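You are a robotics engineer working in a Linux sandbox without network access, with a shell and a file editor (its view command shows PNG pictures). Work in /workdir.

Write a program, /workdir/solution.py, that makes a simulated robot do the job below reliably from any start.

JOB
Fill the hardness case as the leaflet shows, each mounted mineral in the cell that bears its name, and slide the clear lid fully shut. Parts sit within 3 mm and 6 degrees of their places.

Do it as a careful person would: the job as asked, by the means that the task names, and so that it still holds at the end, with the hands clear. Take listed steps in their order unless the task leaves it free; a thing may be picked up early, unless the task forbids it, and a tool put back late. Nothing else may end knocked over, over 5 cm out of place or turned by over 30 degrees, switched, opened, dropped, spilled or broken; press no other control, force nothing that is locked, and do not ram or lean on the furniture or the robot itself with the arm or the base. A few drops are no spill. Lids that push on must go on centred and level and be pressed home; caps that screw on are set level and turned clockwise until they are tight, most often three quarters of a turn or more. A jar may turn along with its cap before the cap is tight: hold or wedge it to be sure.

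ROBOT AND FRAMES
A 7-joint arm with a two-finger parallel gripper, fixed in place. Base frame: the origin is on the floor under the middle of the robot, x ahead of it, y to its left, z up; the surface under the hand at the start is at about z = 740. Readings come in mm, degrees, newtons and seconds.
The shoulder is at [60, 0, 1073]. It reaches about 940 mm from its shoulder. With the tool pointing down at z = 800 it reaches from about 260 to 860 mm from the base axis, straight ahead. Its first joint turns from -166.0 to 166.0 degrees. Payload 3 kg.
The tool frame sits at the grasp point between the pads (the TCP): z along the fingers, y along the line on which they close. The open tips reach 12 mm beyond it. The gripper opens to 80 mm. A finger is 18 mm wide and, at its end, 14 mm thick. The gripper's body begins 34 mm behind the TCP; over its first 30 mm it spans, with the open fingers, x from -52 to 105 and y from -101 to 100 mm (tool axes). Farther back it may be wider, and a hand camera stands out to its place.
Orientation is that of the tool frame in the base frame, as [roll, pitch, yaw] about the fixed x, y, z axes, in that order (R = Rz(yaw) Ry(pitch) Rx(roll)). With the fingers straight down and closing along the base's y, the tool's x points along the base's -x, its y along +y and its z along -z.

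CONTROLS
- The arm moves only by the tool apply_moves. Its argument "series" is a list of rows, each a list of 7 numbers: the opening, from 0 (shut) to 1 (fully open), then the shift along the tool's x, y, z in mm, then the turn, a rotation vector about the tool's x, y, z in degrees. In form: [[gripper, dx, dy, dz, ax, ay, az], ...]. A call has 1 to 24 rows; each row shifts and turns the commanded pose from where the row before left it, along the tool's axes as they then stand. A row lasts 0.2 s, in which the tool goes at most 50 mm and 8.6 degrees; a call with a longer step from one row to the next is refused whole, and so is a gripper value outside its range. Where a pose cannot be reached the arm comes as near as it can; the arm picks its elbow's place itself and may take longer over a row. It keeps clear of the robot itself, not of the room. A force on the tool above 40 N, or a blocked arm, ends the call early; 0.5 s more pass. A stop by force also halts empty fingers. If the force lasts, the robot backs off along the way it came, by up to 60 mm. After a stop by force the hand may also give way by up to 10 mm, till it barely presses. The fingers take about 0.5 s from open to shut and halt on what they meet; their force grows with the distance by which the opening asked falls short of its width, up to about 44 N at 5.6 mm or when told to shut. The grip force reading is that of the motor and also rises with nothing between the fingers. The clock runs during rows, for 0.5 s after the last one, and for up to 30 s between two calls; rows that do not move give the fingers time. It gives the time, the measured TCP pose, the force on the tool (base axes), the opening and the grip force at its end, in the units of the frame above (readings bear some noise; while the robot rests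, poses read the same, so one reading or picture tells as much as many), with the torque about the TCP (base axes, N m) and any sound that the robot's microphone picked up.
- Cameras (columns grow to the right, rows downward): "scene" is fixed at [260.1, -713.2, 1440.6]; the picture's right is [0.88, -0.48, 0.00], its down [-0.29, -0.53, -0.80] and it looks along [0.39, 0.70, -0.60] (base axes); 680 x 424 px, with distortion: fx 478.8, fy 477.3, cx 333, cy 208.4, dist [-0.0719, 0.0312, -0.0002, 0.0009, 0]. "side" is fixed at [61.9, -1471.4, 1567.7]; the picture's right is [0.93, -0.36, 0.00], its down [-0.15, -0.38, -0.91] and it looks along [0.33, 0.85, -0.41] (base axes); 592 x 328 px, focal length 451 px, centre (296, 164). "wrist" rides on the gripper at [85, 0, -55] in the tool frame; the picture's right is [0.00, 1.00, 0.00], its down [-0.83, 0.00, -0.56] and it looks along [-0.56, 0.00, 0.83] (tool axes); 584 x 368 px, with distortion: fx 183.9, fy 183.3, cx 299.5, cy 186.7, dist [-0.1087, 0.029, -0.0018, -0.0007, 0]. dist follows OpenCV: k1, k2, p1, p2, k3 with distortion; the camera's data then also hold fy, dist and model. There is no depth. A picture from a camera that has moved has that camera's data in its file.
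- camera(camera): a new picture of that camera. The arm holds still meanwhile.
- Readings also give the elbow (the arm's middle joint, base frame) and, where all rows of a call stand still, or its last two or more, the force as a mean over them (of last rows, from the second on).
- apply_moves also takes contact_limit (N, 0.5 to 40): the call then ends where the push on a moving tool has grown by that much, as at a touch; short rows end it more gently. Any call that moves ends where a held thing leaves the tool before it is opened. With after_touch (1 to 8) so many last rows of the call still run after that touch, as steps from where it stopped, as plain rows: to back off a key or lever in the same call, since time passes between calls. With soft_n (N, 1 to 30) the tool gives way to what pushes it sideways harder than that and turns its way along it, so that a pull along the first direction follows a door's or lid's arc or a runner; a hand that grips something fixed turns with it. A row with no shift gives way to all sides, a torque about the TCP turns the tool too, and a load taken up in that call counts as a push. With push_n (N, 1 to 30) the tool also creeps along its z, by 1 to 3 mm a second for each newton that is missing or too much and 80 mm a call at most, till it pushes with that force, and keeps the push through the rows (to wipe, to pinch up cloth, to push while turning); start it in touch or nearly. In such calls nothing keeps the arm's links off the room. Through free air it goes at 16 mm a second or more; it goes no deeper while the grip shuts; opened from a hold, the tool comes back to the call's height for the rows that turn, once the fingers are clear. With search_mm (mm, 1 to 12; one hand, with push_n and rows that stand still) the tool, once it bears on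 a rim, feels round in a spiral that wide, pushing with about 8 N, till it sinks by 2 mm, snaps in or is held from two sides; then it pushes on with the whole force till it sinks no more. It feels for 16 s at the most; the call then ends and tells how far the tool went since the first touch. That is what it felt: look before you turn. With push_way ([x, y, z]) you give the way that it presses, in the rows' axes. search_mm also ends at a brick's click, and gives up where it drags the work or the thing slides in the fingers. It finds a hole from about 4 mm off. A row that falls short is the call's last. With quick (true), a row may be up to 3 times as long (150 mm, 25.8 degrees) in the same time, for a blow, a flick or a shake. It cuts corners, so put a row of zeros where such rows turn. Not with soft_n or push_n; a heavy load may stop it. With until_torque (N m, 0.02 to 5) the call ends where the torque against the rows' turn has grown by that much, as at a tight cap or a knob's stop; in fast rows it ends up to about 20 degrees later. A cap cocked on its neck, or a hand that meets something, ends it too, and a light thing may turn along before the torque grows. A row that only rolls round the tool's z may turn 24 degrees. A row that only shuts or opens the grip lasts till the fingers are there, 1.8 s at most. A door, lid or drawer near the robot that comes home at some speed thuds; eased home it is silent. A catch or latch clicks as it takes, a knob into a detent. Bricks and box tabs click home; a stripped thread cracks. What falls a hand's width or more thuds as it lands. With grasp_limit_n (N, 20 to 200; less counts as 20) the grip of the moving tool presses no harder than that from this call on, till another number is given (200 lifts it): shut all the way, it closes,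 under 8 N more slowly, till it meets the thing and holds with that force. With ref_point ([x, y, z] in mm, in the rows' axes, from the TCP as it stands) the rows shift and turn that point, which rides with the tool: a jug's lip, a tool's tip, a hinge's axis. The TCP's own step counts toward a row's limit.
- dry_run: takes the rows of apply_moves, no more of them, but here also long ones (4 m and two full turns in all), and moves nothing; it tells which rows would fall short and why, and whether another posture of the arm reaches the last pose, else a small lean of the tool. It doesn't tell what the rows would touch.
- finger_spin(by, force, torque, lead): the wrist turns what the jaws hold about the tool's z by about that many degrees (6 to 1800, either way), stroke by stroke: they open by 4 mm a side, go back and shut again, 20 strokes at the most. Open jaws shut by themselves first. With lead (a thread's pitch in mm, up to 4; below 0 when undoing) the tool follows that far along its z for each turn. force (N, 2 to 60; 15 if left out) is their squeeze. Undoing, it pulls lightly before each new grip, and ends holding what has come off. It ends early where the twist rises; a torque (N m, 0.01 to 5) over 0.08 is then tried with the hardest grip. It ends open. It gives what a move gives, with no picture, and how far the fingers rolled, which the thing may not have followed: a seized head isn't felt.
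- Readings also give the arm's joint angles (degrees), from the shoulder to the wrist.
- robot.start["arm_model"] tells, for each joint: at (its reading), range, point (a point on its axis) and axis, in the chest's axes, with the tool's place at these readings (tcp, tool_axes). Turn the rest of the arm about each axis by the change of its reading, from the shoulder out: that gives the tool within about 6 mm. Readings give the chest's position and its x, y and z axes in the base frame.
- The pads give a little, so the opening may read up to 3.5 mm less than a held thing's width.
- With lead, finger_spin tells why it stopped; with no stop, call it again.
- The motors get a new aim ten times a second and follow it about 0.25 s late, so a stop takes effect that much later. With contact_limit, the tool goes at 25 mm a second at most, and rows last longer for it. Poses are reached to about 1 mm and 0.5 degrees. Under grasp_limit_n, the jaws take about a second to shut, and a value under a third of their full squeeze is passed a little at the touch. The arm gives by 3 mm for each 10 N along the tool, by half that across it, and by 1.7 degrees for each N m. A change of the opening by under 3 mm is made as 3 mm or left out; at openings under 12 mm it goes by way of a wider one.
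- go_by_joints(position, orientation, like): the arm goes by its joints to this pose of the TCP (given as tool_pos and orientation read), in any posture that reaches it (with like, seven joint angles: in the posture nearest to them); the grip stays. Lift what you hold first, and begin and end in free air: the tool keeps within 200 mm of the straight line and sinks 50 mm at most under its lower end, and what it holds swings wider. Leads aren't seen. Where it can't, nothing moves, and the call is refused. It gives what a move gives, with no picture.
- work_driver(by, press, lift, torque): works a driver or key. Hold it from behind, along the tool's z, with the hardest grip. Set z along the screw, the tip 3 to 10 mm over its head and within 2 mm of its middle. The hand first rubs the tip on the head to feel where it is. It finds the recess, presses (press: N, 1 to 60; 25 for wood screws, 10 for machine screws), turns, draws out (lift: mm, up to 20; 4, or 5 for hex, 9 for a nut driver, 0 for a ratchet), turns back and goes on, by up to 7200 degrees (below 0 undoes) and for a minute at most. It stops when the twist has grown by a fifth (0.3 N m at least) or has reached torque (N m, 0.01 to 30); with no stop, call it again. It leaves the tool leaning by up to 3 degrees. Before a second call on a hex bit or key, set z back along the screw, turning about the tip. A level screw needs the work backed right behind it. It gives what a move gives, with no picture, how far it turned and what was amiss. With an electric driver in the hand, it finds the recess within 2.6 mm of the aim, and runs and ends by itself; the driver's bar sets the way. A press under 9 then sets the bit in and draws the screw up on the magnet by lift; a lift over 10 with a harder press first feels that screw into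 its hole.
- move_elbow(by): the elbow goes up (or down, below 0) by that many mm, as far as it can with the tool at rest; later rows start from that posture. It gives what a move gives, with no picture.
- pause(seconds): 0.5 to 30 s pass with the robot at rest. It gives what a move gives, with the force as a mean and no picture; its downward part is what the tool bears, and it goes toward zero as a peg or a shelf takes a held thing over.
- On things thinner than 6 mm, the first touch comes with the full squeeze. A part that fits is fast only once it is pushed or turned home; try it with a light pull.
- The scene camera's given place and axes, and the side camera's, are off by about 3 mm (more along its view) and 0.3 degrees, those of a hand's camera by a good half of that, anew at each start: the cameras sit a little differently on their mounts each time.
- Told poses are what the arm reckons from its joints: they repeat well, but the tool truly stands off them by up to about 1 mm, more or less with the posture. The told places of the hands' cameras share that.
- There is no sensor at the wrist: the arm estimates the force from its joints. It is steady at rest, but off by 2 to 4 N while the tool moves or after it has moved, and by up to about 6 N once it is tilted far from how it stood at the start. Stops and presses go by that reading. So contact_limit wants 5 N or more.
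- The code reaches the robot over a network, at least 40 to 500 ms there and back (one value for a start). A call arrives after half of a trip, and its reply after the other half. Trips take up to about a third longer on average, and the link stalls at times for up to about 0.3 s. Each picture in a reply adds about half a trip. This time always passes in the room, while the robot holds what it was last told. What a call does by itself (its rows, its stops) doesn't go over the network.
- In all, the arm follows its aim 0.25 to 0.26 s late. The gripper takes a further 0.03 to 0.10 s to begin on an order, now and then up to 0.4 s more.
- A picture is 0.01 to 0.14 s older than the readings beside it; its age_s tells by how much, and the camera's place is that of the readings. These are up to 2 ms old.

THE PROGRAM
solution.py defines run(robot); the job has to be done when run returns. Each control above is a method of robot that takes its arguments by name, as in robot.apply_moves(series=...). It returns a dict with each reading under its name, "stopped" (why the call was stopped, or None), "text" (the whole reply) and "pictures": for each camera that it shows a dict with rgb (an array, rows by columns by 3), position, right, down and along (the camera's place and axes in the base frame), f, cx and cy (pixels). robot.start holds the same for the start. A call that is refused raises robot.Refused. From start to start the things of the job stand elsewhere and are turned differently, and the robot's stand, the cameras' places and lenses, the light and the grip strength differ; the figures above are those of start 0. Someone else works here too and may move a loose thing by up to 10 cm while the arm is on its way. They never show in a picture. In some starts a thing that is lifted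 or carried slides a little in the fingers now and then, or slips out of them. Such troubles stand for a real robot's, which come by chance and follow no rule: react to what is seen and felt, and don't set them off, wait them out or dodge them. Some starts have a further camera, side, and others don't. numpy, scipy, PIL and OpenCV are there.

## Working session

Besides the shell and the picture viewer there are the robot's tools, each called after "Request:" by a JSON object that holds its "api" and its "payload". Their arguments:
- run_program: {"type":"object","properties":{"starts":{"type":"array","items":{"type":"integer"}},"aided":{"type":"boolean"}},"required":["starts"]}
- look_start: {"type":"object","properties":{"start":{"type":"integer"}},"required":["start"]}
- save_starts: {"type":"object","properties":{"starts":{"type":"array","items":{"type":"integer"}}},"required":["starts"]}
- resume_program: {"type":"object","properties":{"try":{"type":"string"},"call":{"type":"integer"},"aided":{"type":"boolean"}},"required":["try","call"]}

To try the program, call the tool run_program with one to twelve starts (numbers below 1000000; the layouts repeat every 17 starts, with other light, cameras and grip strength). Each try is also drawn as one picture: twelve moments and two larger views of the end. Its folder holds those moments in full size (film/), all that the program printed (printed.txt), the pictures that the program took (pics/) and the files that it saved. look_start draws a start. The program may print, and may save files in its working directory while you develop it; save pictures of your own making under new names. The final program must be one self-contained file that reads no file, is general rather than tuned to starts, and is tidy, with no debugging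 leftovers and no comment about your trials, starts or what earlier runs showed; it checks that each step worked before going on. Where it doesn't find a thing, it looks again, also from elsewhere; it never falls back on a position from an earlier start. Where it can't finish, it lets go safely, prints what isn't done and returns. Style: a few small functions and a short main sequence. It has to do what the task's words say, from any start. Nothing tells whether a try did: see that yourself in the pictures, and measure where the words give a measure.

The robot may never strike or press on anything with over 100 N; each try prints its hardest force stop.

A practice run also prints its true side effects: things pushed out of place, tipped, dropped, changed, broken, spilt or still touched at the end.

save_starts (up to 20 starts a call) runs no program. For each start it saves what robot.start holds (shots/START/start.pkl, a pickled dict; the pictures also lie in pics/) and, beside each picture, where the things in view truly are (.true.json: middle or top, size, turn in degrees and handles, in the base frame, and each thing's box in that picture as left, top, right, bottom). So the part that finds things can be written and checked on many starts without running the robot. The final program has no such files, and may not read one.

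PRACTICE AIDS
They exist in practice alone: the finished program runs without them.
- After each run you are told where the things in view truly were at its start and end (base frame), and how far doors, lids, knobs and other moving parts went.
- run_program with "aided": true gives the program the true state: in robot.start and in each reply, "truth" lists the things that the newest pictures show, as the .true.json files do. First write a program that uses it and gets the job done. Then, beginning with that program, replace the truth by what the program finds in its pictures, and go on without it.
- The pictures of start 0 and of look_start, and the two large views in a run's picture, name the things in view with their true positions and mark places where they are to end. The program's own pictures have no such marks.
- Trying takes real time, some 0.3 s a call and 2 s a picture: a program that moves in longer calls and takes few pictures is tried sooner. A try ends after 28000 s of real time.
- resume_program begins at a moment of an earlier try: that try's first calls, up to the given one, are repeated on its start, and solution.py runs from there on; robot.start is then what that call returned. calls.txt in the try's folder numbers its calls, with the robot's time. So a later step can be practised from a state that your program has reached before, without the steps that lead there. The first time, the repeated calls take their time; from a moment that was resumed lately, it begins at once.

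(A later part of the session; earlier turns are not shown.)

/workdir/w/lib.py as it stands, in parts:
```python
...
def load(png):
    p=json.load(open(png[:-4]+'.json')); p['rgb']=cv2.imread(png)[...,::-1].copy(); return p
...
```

```bash
cd /workdir; ls; ls w runs; cat w/lib.py w/mv.py w/mont.py; cat w/collect1.py
```

```text
pics
runs
shots
solution.py
start0
w
runs:
002_start0
003_start17
004_start0
005_start0
006_start0
006_start17
007_start0
007_start1
007_start2
007_start3
007_start4
007_start5
008_start10
008_start11
008_start12
008_start13
008_start14
008_start15
008_start16
008_start6
008_start7
008_start8
008_start9

w:
a.png
b.png
c.png
collect1.py
lib.py
m1.py
m2.py
mont.py
mv.py
o744.png
o750.png
scenes0.png
scenes1.png
scenes2.png
import numpy as np, cv2, pickle, json, glob
from scipy.spatial.transform import Rotation as Rot
def K_of(p): return np.array([[p['f'],0,p['cx']],[0,p.get('fy',p['f']),p['cy']],[0,0,1.]])
def D_of(p): return np.array(p.get('dist',[0,0,0,0,0]),float)
def Rc(p):
    M=np.array([p['right'],p['down'],p['along']],float)
    u,s,vt=np.linalg.svd(M); return u@vt
def proj(p,P):
    P=np.asarray(P,float); q=(P-np.array(p['position']))@Rc(p).T
    x=q[...,0]/q[...,2]; y=q[...,1]/q[...,2]
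    k1,k2,p1,p2,k3=D_of(p); r2=x*x+y*y; g=1+r2*(k1+r2*(k2+r2*k3))
    xd=x*g+2*p1*x*y+p2*(r2+2*x*x); yd=y*g+p1*(r2+2*y*y)+2*p2*x*y
    return np.stack([p['f']*xd+p['cx'],p.get('fy',p['f'])*yd+p['cy']],-1)
def ray(p,uv):
    uv=np.asarray(uv,float).reshape(-1,1,2)
    n=cv2.undistortPointsIter(uv,K_of(p),D_of(p),None,None,(3,50,1e-9)).reshape(-1,2)
    d=np.c_[n,np.ones(len(n))]@Rc(p); return d/np.linalg.norm(d,axis=1,keepdims=True)
def onz(p,uv,z):
    d=ray(p,uv); o=np.array(p['position']); return o+d*((z-o[2])/d[:,2])[:,None]
def tri(obs):
    A=np.zeros((3,3));b=np.zeros(3)
    for p,uv in obs:
        d=ray(p,uv)[0]; M=np.eye(3)-np.outer(d,d); A+=M; b+=M@np.array(p['position'])
    return np.linalg.solve(A,b)
def start(i): return pickle.load(open(f'/workdir/shots/{i}/start.pkl','rb'))
def truth(i):
    th={}
    for f in glob.glob(f'/workdir/shots/{i}/pics/*.true.json'):
        for t in json.load(open(f))['things']: th[t['name']]=t
    return th
def load(png):
    p=json.load(open(png[:-4]+'.json')); p['rgb']=cv2.imread(png)[...,::-1].copy(); return p
def save(n,rgb): cv2.imwrite(n,np.ascontiguousarray(np.clip(rgb,0,255).astype(np.uint8)[...,::-1]) if rgb.ndim==3 else np.clip(rgb,0,255).astype(np.uint8))
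def up(im,k): return cv2.resize(im,None,fx=k,fy=k,interpolation=cv2.INTER_CUBIC)
def plane(p,o,ex,ey,w,h,res):
    u,v=np.meshgrid(np.arange(0,w,res),np.arange(0,h,res))
    P=np.array(o,float)+u[...,None]*np.array(ex,float)+v[...,None]*np.array(ey,float)
    uv=proj(p,P).astype(np.float32)
    return cv2.remap(p['rgb'],uv[...,0],uv[...,1],cv2.INTER_CUBIC)
import numpy as np, cv2, pickle
from scipy.spatial.transform import Rotation as Rot
def rot(ax,deg): return Rot.from_euler(ax,deg,degrees=True).as_matrix()
class Arm:
    def __init__(s, robot):
        s.robot=robot; s.last=robot.start; s.grip=1.0; s.sync(1)
    def sync(s,k):
        p=np.array(s.last['tool_pos'],float); R=Rot.from_euler('xyz',s.last['orientation'],degrees=True).as_matrix()
        if k==1: s.pos,s.R=p,R
        else:
            s.pos=s.pos+k*(p-s.pos); s.R=s.R@Rot.from_rotvec(k*Rot.from_matrix(s.R.T@R).as_rotvec()).as_matrix()
    def move(s,pos=None,R=None,grip=None,step=45,turn=8,rest=1,**kw):
        if R is None: R=s.R
        if pos is None: pos=s.pos
        if grip is not None: s.grip=grip
        pos=np.array(pos,float)
        rv=Rot.from_matrix(s.R.T@R).as_rotvec()
        n=int(max(1,np.ceil(np.linalg.norm(pos-s.pos)/step),np.ceil(np.degrees(np.linalg.norm(rv))/turn)))
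        rows=[];Rk=s.R
        d=(pos-s.pos)/n
        for k in range(n):
            rows.append([s.grip,*map(float,Rk.T@d),*map(float,np.degrees(rv/n))]); Rk=Rk@Rot.from_rotvec(rv/n).as_matrix()
        rows+=[[s.grip,0,0,0,0,0,0]]*rest
        for k in range(0,len(rows),24):
            s.last=s.robot.apply_moves(series=rows[k:k+24],**kw)
            if s.last['stopped']: print('   stopped:',s.last['stopped']); break
        s.pos,s.R=pos,R
        s.sync(1 if s.last['stopped'] or np.linalg.norm(pos-s.last['tool_pos'])>2.5 else .3)
        return s.last
def down(yaw=0,pitch=0,roll=0):
    return rot('z',yaw)@rot('y',-pitch)@rot('x',roll)@np.diag([-1.,1,-1])
CAM=np.array([85,0,-55.])
def cam_at(p,R): return np.array(p,float)-R@CAM
def p(tag,r): print(tag,r['time'],r['tool_pos'],r['orientation'],r['contact_force'],r['ft_torque'],r['opening'],r['gripper_force'])
import sys
from lib import *
def mont(files,out,cols=2,k=1.3,rot=True):
    ims=[]
    for f in files:
        im=cv2.imread(f)
        if rot and 'wrist' in f: im=im[::-1,::-1].copy()
        im=up(im,k); cv2.putText(im,f.split('/')[-1][:9],(5,20),0,0.6,(0,255,255),2); ims.append(im)
    h=max(i.shape[0] for i in ims); w=max(i.shape[1] for i in ims)
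    ims=[np.pad(i,((0,h-i.shape[0]),(0,w-i.shape[1]),(0,0))) for i in ims]
    while len(ims)%cols: ims.append(np.zeros_like(ims[0]))
    cv2.imwrite(out,np.vstack([np.hstack(ims[i:i+cols]) for i in range(0,len(ims),cols)]))
import numpy as np, cv2, pickle
from scipy.spatial.transform import Rotation as Rot
def rot(ax,deg): return Rot.from_euler(ax,deg,degrees=True).as_matrix()
class Arm:
    def __init__(s, robot):
        s.robot=robot; s.last=robot.start; s.grip=1.0; s.sync(1)
    def sync(s,k):
        p=np.array(s.last['tool_pos'],float); R=Rot.from_euler('xyz',s.last['orientation'],degrees=True).as_matrix()
        if k==1: s.pos,s.R=p,R
        else:
            s.pos=s.pos+k*(p-s.pos); s.R=s.R@Rot.from_rotvec(k*Rot.from_matrix(s.R.T@R).as_rotvec()).as_matrix()
    def move(s,pos=None,R=None,grip=None,step=45,turn=8,rest=1,**kw):
        if R is None: R=s.R
        if pos is None: pos=s.pos
        if grip is not None: s.grip=grip
        pos=np.array(pos,float)
        rv=Rot.from_matrix(s.R.T@R).as_rotvec()
        n=int(max(1,np.ceil(np.linalg.norm(pos-s.pos)/step),np.ceil(np.degrees(np.linalg.norm(rv))/turn)))
        rows=[];Rk=s.R
        d=(pos-s.pos)/n
        for k in range(n):
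            rows.append([s.grip,*map(float,Rk.T@d),*map(float,np.degrees(rv/n))]); Rk=Rk@Rot.from_rotvec(rv/n).as_matrix()
        rows+=[[s.grip,0,0,0,0,0,0]]*rest
        for k in range(0,len(rows),24):
            s.last=s.robot.apply_moves(series=rows[k:k+24],**kw)
            if s.last['stopped']: print('   stopped:',s.last['stopped']); break
        s.pos,s.R=pos,R
        s.sync(1 if s.last['stopped'] or np.linalg.norm(pos-s.last['tool_pos'])>2.5 else .3)
        return s.last
def down(yaw=0,pitch=0,roll=0):
    return rot('z',yaw)@rot('y',-pitch)@rot('x',roll)@np.diag([-1.,1,-1])
CAM=np.array([85,0,-55.])
def cam_at(p,R): return np.array(p,float)-R@CAM
def p(tag,r): print(tag,r['time'],r['tool_pos'],r['orientation'],r['contact_force'],r['ft_torque'],r['opening'],r['gripper_force'])
NAMES='talc gypsum calcite fluorite apatite orthoclase quartz topaz corundum'.split()
def run(robot):
    a=Arm(robot); log=[]; TT={}
    def upd(r):
        for t in r['truth']: TT[t['name']]=t
    upd(robot.start)
    def T(n):
        upd(a.last); t=TT[n]; return np.array(t['centre'][:2]+[0]),t['yaw'],t
    def pic(tag,cam='wrist'):
        r=robot.camera(camera=cam); upd(r); a.last={**a.last,'truth':r['truth']}
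        log.append(dict(tag=tag,pic=r['pictures'][cam],truth=dict(TT),state={k:v for k,v in a.last.items() if k not in('truth','pictures')}))
    def view(tag,cam,yaw=0,pitch=0):
        R=down(yaw,pitch); a.move(cam_at(cam,R),R,rest=2); pic(tag)
    try:
        view('over',[520,0,1120],0,-15)
        c,cy,_=T('hardness case')
        view('lid0',[540,c[1]-330,1020],-20,-15)
        l,ly,t=T('sliding lid'); az=np.degrees(np.arctan2(l[1],l[0]-60))
        for k,dy in enumerate((-60,0,60,150)):
            view('lid%d'%(k+1),l+rot('z',az+dy)@[-85,0,915],az+dy,0)
        a.move(a.pos*[1,1,0]+[0,0,900],down(0))
        c,cy,_=T('hardness case')
        for k,(dy,pt) in enumerate(((-70,0),(70,0),(0,-20),(0,0))):
            view('case%d'%k,c+rot('z',dy)@[-75 if pt==0 else -40,0,915],dy,pt)
        view('min0',[540,c[1]+230,1000],0,-15)
        view('min1',[560,c[1]+380,1000],20,-10)
        for i in (0,2,1,3,5,4,6,8,7):
            n='mounted '+NAMES[i]
            for attempt in range(2):
                m,my,t=T(n)
                if np.hypot(m[0]-60,m[1])>790 or t['tilt']>3: break
                best=None
                for k in range(-1,3):
                    gy=(my+45)%90-45+90*k
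                    if not -75<gy<110: continue
                    cl=99
                    for o in NAMES:
                        if o==NAMES[i]: continue
                        d=rot('z',-gy)@(T('mounted '+o)[0]-m)
                        cl=min(cl,np.hypot(max(abs(d[0])-10,0),max(abs(d[1])-44,0))-21)
                    s=min(cl,6)-abs(gy)/30
                    if best is None or s>best[0]: best=(s,gy)
                gy=best[1]; z0=t['foot_top_z'][0]
                a.move(m+[0,0,835],down(gy),grip=1,rest=2); pic('hover '+NAMES[i])
                if np.linalg.norm(T(n)[0]-m)>1.5: print('MOVED',n,m,T(n)[2]); continue
                a.move(m+[0,0,z0+45],grip=42/80,rest=0)
                r=a.move(m+[0,0,z0+22],step=4,contact_limit=8)
                r=a.move(grip=0,rest=0); p('grip '+n,r)
                r=a.move(m+[0,0,836],step=15); print('  lifted',r['tool_pos'],r['opening'],T(n)[2]['centre'],T(n)[2]['foot_top_z'],T(n)[2]['tilt'])
                if r['opening']<20: print('LOST in lift'); a.move(rest=5); pic('lost'); print(T(n)[2]); continue
                c,cy,_=T('hardness case'); cy+=90; Rz=rot('z',cy)
                col=i%3; cell=Rz@[58*(1-i//3),58*(1-col),0]
                R=down(cy,0,(7,0,-4)[col])
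                r=a.move(c+cell+[0,0,836],R,step=30)
                print('  carried',r['tool_pos'],r['opening'],T(n)[2]['centre'],T(n)[2]['foot_top_z'],T(n)[2]['tilt'])
                if r['opening']<20: print('LOST in carry'); a.move(rest=5); pic('lost'); pic('lost','scene'); print(T(n)[2]); continue
                c,cy,_=T('hardness case')
                a.move(c+cell+[0,0,765]-R[:,2]*22,R,step=15,rest=2); pic('above '+NAMES[i])
                print('  above',r['opening'],T(n)[2])
                r=a.move(c+cell+[0,0,748+(3.5,.5,2.5)[col]]-R[:,2]*22,R,step=2.5,contact_limit=6); p('  set',r)
                if r['stopped'] and r['tool_pos'][2]>776:
                    r=a.last=robot.apply_moves(series=[[0,0,0,0,0,0,0]]*3,push_n=8,search_mm=4); a.sync(1); print('  search',r['text'].replace('\n',' | '))
                r=a.move(grip=39/80,rest=1); p('  open',r)
                r=a.move(a.pos-R[:,2]*20,step=10,rest=0); r=a.move(a.pos*[1,1,0]+[0,0,836],down(cy+90)); 
                pic('placed '+NAMES[i])
                c2,cy2,_=T('hardness case'); t=T(n)[2]
                print('  placed',n,np.round(T(n)[0]-c2-cell,1),t['foot_top_z'],t['tilt'],(t['yaw']-cy2+45)%90-45,'case',c2-c)
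                break
        c,cy,_=T('hardness case')
        view('full0',c+[-40,0,930],0,-20)
        view('full1',c+[0,-140,900],90,0)
    finally:
        pickle.dump(log,open('log.pkl','wb'))
```

View /workdir/start0/pics/000_scene.png

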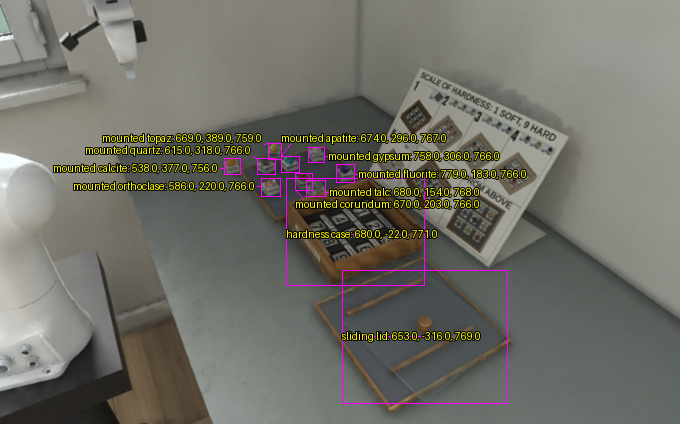

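```bash
cd /workdir/w; cat > ds.py <<'E'
import pickle, glob, numpy as np, cv2
def logs(i):
    f=glob.glob(f'/workdir/runs/00[78]_start{i}/log.pkl')[0]
    return pickle.load(open(f,'rb'))
def sheet(ims,out,cols=2,k=1.3,tags=None):
    o=[]
    for j,im in enumerate(ims):
        im=cv2.resize(np.ascontiguousarray(np.clip(im,0,255).astype(np.uint8)),None,fx=k,fy=k,interpolation=cv2.INTER_CUBIC)
        if im.ndim==2: im=np.dstack([im]*3)
        im=im[...,::-1].copy()
        if tags: cv2.putText(im,str(tags[j]),(5,16),0,0.5,(0,255,255),1)
        o.append(im)
    h=max(i.shape[0] for i in o); w=max(i.shape[1] for i in o)
    o=[np.pad(i,((0,h-i.shape[0]),(0,w-i.shape[1]),(0,0))) for i in o]
    while len(o)%cols: o.append(np.zeros_like(o[0]))
    cv2.imwrite(out,np.vstack([np.hstack(o[i:i+cols]) for i in range(0,len(o),cols)]))
E
python -c "
from ds import *
L=logs(1); print([e['tag'] for e in L])
sel=[e for e in L if e['tag'] in('over','lid0','lid2','case2','min0','hover talc','above calcite','full0')]
sheet([e['pic']['rgb'][::-1,::-1] for e in sel],'a.png',2,1.5,[e['tag'] for e in sel])
print({k:v for k,v in L[0]['pic'].items() if k!='rgb'}); print(L[0]['state'].keys()); print(L[0]['truth'])
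"
```

```text
['over', 'lid0', 'lid1', 'lid2', 'lid3', 'lid4', 'case0', 'case1', 'case2', 'case3', 'min0', 'min1', 'hover calcite', 'above calcite', 'placed calcite', 'hover gypsum', 'above gypsum', 'placed gypsum', 'hover fluorite', 'above fluorite', 'placed fluorite', 'hover orthoclase', 'above orthoclase', 'placed orthoclase', 'hover apatite', 'above apatite', 'placed apatite', 'hover quartz', 'above quartz', 'placed quartz', 'hover corundum', 'above corundum', 'placed corundum', 'hover topaz', 'above topaz', 'placed topaz', 'full0', 'full1']
{'position': array([5.1990e+02, 1.0000e-01, 1.1197e+03]), 'right': array([3.2e-03, 1.0e+00, 7.0e-04]), 'down': array([ 0.9445, -0.0033,  0.3284]), 'along': array([ 3.284e-01, -4.000e-04, -9.445e-01]), 'f': 183.9, 'cx': 299.5, 'cy': 186.7, 'fy': 183.3, 'dist': array([-0.1087,  0.029 , -0.0018, -0.0007,  0.    ]), 'model': 'radial', 'age_s': 0.04}
dict_keys(['stopped', 'text', 'time', 'tool_pos', 'orientation', 'contact_force', 'mean force', 'ft_torque', 'opening', 'gripper_force', 'joint angles', 'elbow', "joints allow a turn about the tool's z of", 'chest position', 'chest axes'])
{'hardness case': {'name': 'hardness case', 'centre': [562.0, 19.0, 771.0], 'size': [218.0, 218.0, 63.0], 'yaw': -95.0, 'tilt': 0, 'foot_top_z': [740.0, 803.0]}, 'mounted talc': {'name': 'mounted talc', 'centre': [772.0, 431.0, 759.0], 'size': [34.0, 34.0, 38.0], 'yaw': 119.0, 'tilt': 0, 'foot_top_z': [740.0, 778.0]}, 'mounted gypsum': {'name': 'mounted gypsum', 'centre': [541.0, 427.0, 757.0], 'size': [34.0, 34.0, 34.0], 'yaw': 83.0, 'tilt': 0, 'foot_top_z': [740.0, 774.0]}, 'mounted calcite': {'name': 'mounted calcite', 'centre': [574.0, 281.0, 765.0], 'size': [34.0, 34.0, 33.0], 'yaw': -145.0, 'tilt': 0, 'foot_top_z': [749.0, 782.0]}, 'mounted fluorite':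 {'name': 'mounted fluorite', 'centre': [708.0, 204.0, 766.0], 'size': [34.0, 34.0, 35.0], 'yaw': -81.0, 'tilt': 0, 'foot_top_z': [749.0, 784.0]}, 'mounted apatite': {'name': 'mounted apatite', 'centre': [724.0, 369.0, 767.0], 'size': [34.0, 34.0, 35.0], 'yaw': -105.0, 'tilt': 0, 'foot_top_z': [749.0, 784.0]}, 'mounted orthoclase': {'name': 'mounted orthoclase', 'centre': [598.0, 195.0, 766.0], 'size': [34.0, 34.0, 33.0], 'yaw': 85.0, 'tilt': 0, 'foot_top_z': [749.0, 782.0]}, 'mounted quartz': {'name': 'mounted quartz', 'centre': [732.0, 295.0, 766.0], 'size': [34.0, 34.0, 34.0], 'yaw': -79.0, 'tilt': 0, 'foot_top_z': [749.0, 783.0]}, 'mounted topaz': {'name': 'mounted topaz', 'centre': [534.0, 368.0, 768.0], 'size': [34.0, 34.0, 37.0], 'yaw': -67.0, 'tilt': 0, 'foot_top_z': [749.0, 786.0]}, 'mounted corundum': {'name': 'mounted corundum', 'centre': [656.0, 224.0, 766.0], 'size': [34.0, 34.0, 35.0], 'yaw': -92.0, 'tilt': 0, 'foot_top_z': [749.0, 784.0]}, 'sliding lid': {'name': 'sliding lid', 'centre': [502.0, -333.0, 769.0], 'size': [208.0, 207.0, 24.0], 'yaw': 14.0, 'tilt': 7, 'foot_top_z': [742.0, 796.0]}, 'hardness case leaflet': {'name': 'hardness case leaflet', 'centre': [909.0, 148.0, 873.0], 'size': [420.0, 193.0, 265.0], 'yaw': -86.0, 'tilt': 0, 'foot_top_z': [740.0, 1005.0]}, 'mineral board': {'name': 'mineral board', 'centre': [630.0, 280.0, 746.0], 'size': [250.0, 260.0, 12.0], 'yaw': -90.0, 'tilt': 0, 'foot_top_z': [740.0, 752.0]}, 'lid board': {'name': 'lid board', 'centre': [594.0, -297.0, 748.0], 'size': [250.0, 260.0, 17.0], 'yaw': -87.0, 'tilt': 0, 'foot_top_z': [740.0, 757.0]}}
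```

View /workdir/w/a.png

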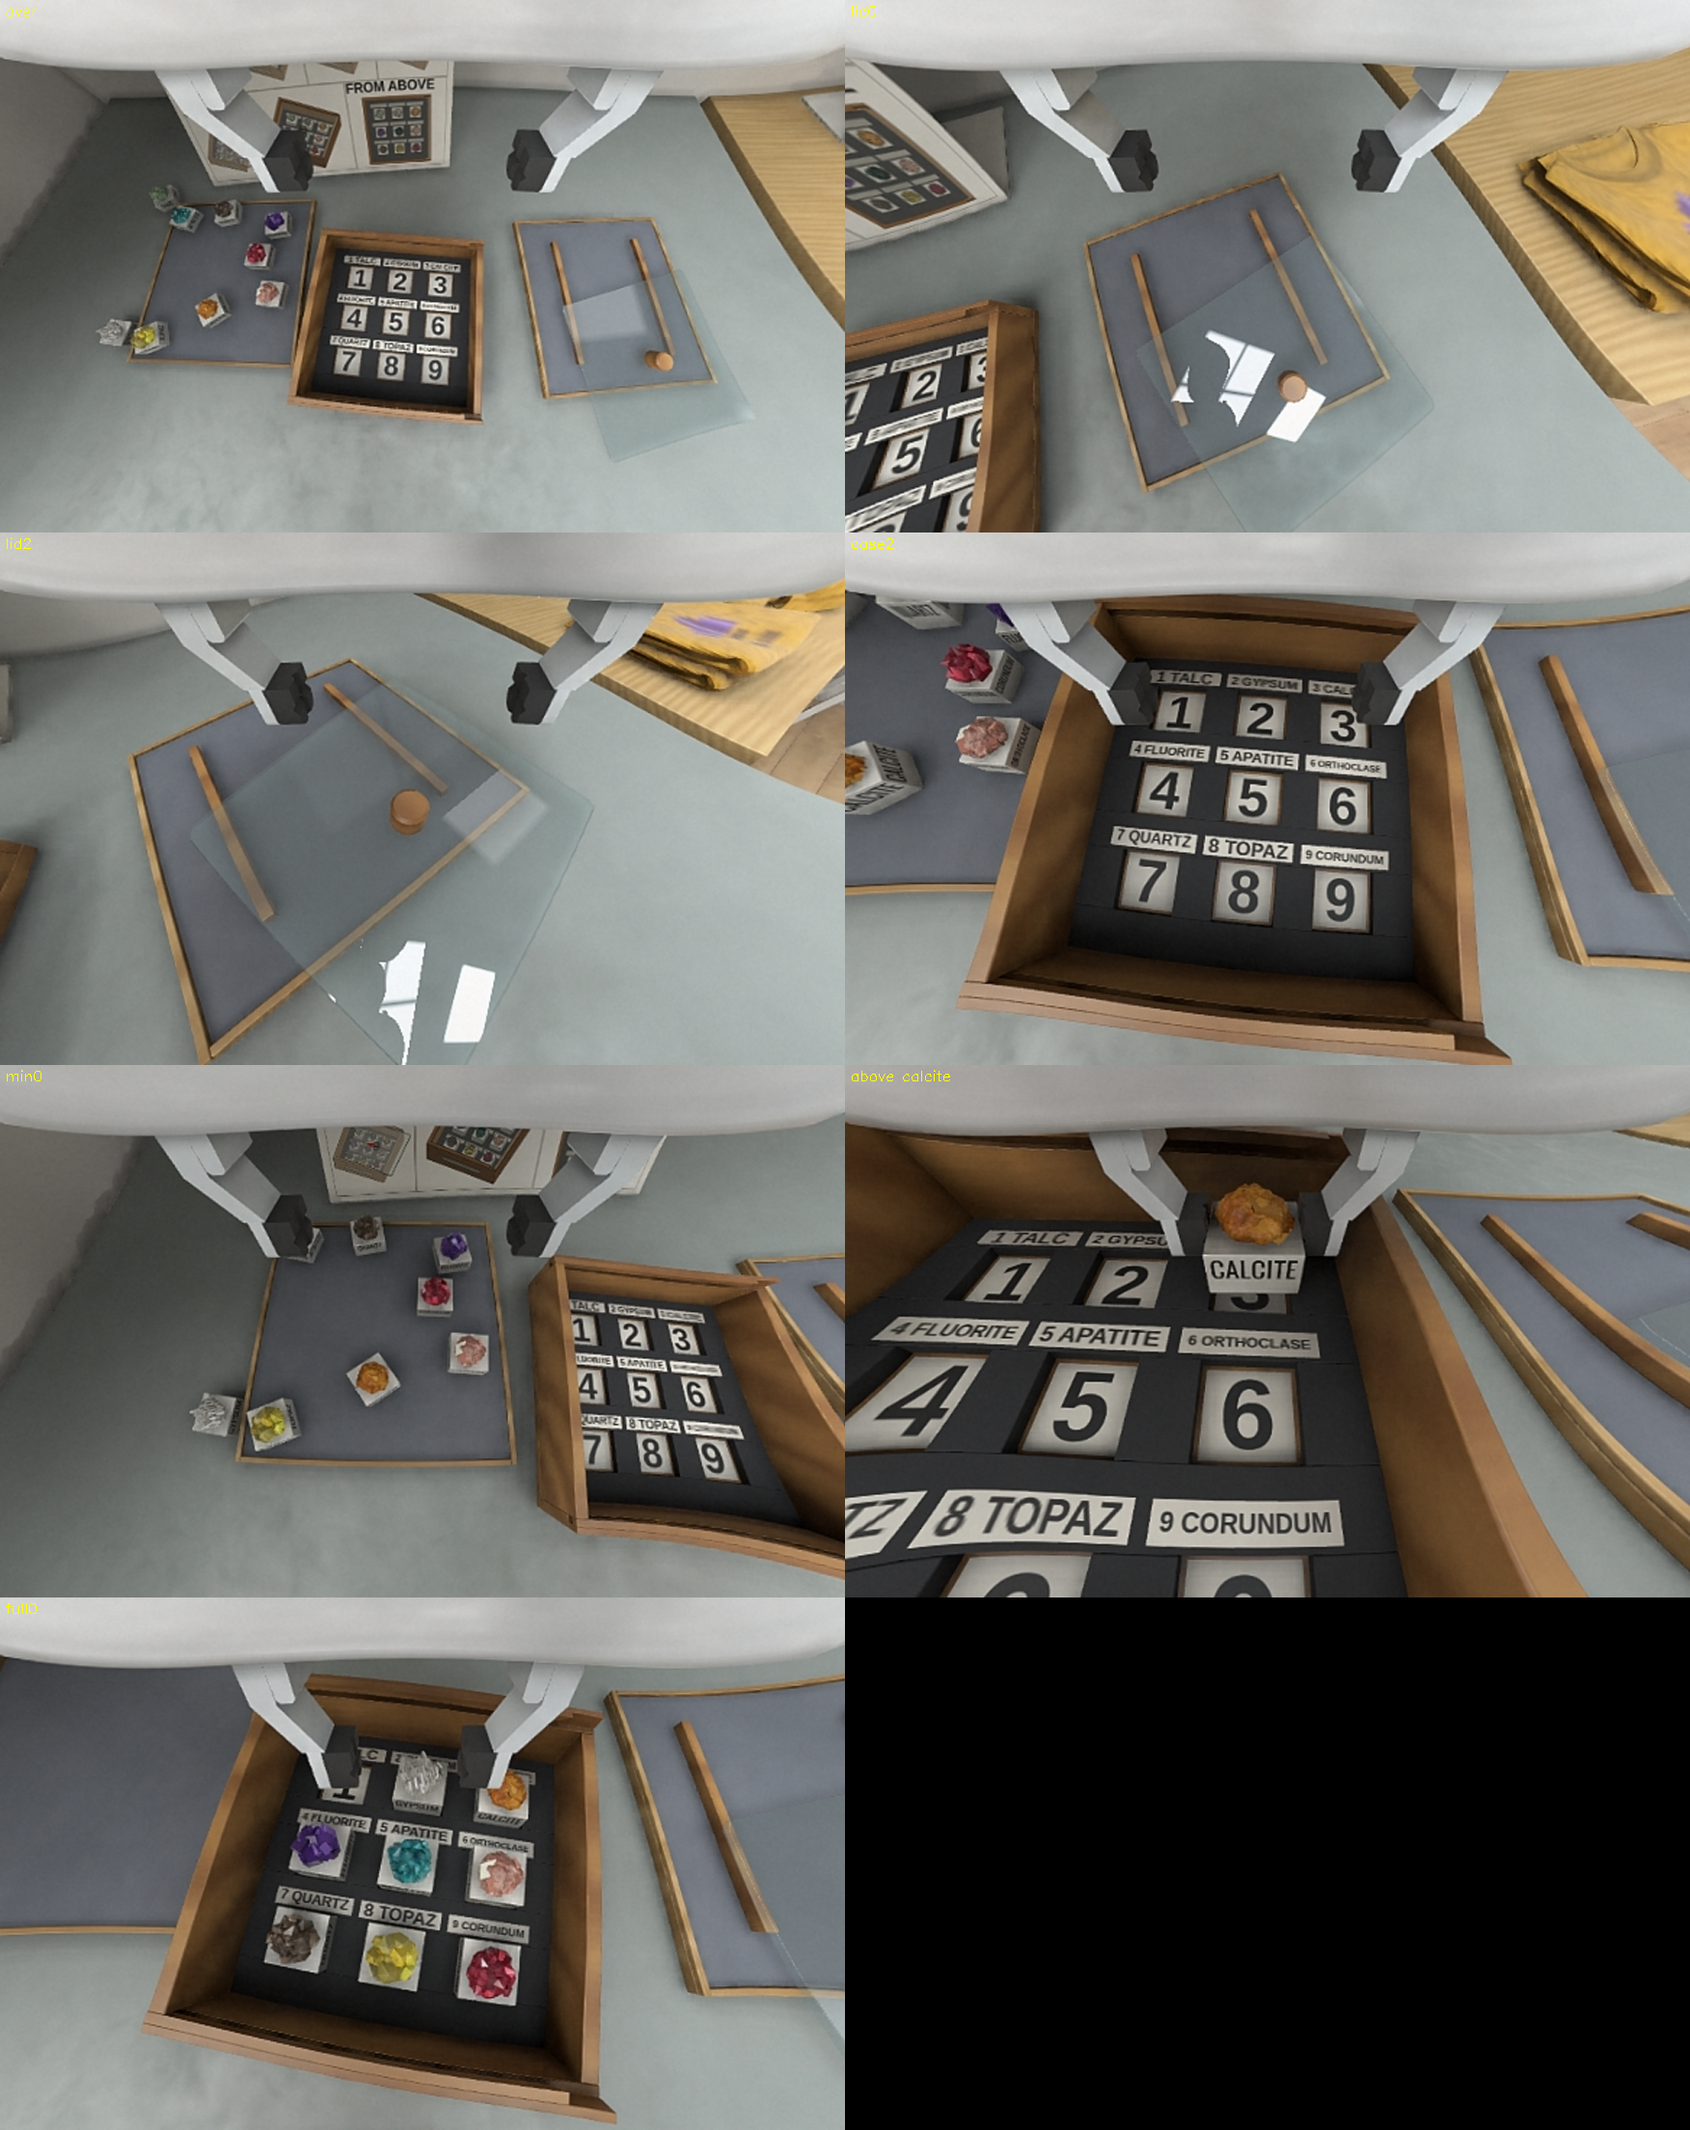

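```bash
cd /workdir/w; python -c "
from ds import *
ims=[];t=[]
for i in range(17):
    L=logs(i); e=[e for e in L if e['tag']=='over'][0]; ims.append(e['pic']['rgb'][::-1,::-1][30:330]); t.append(i)
sheet(ims,'a.png',3,1.05,t)
ims=[];t=[]
for i in range(17):
    L=logs(i); e=[e for e in L if e['tag']=='min0'][0]; ims.append(e['pic']['rgb'][::-1,::-1][40:340,90:450]); t.append(i)
sheet(ims,'b.png',4,1.3,t)
"
```

```text
(no output)
```

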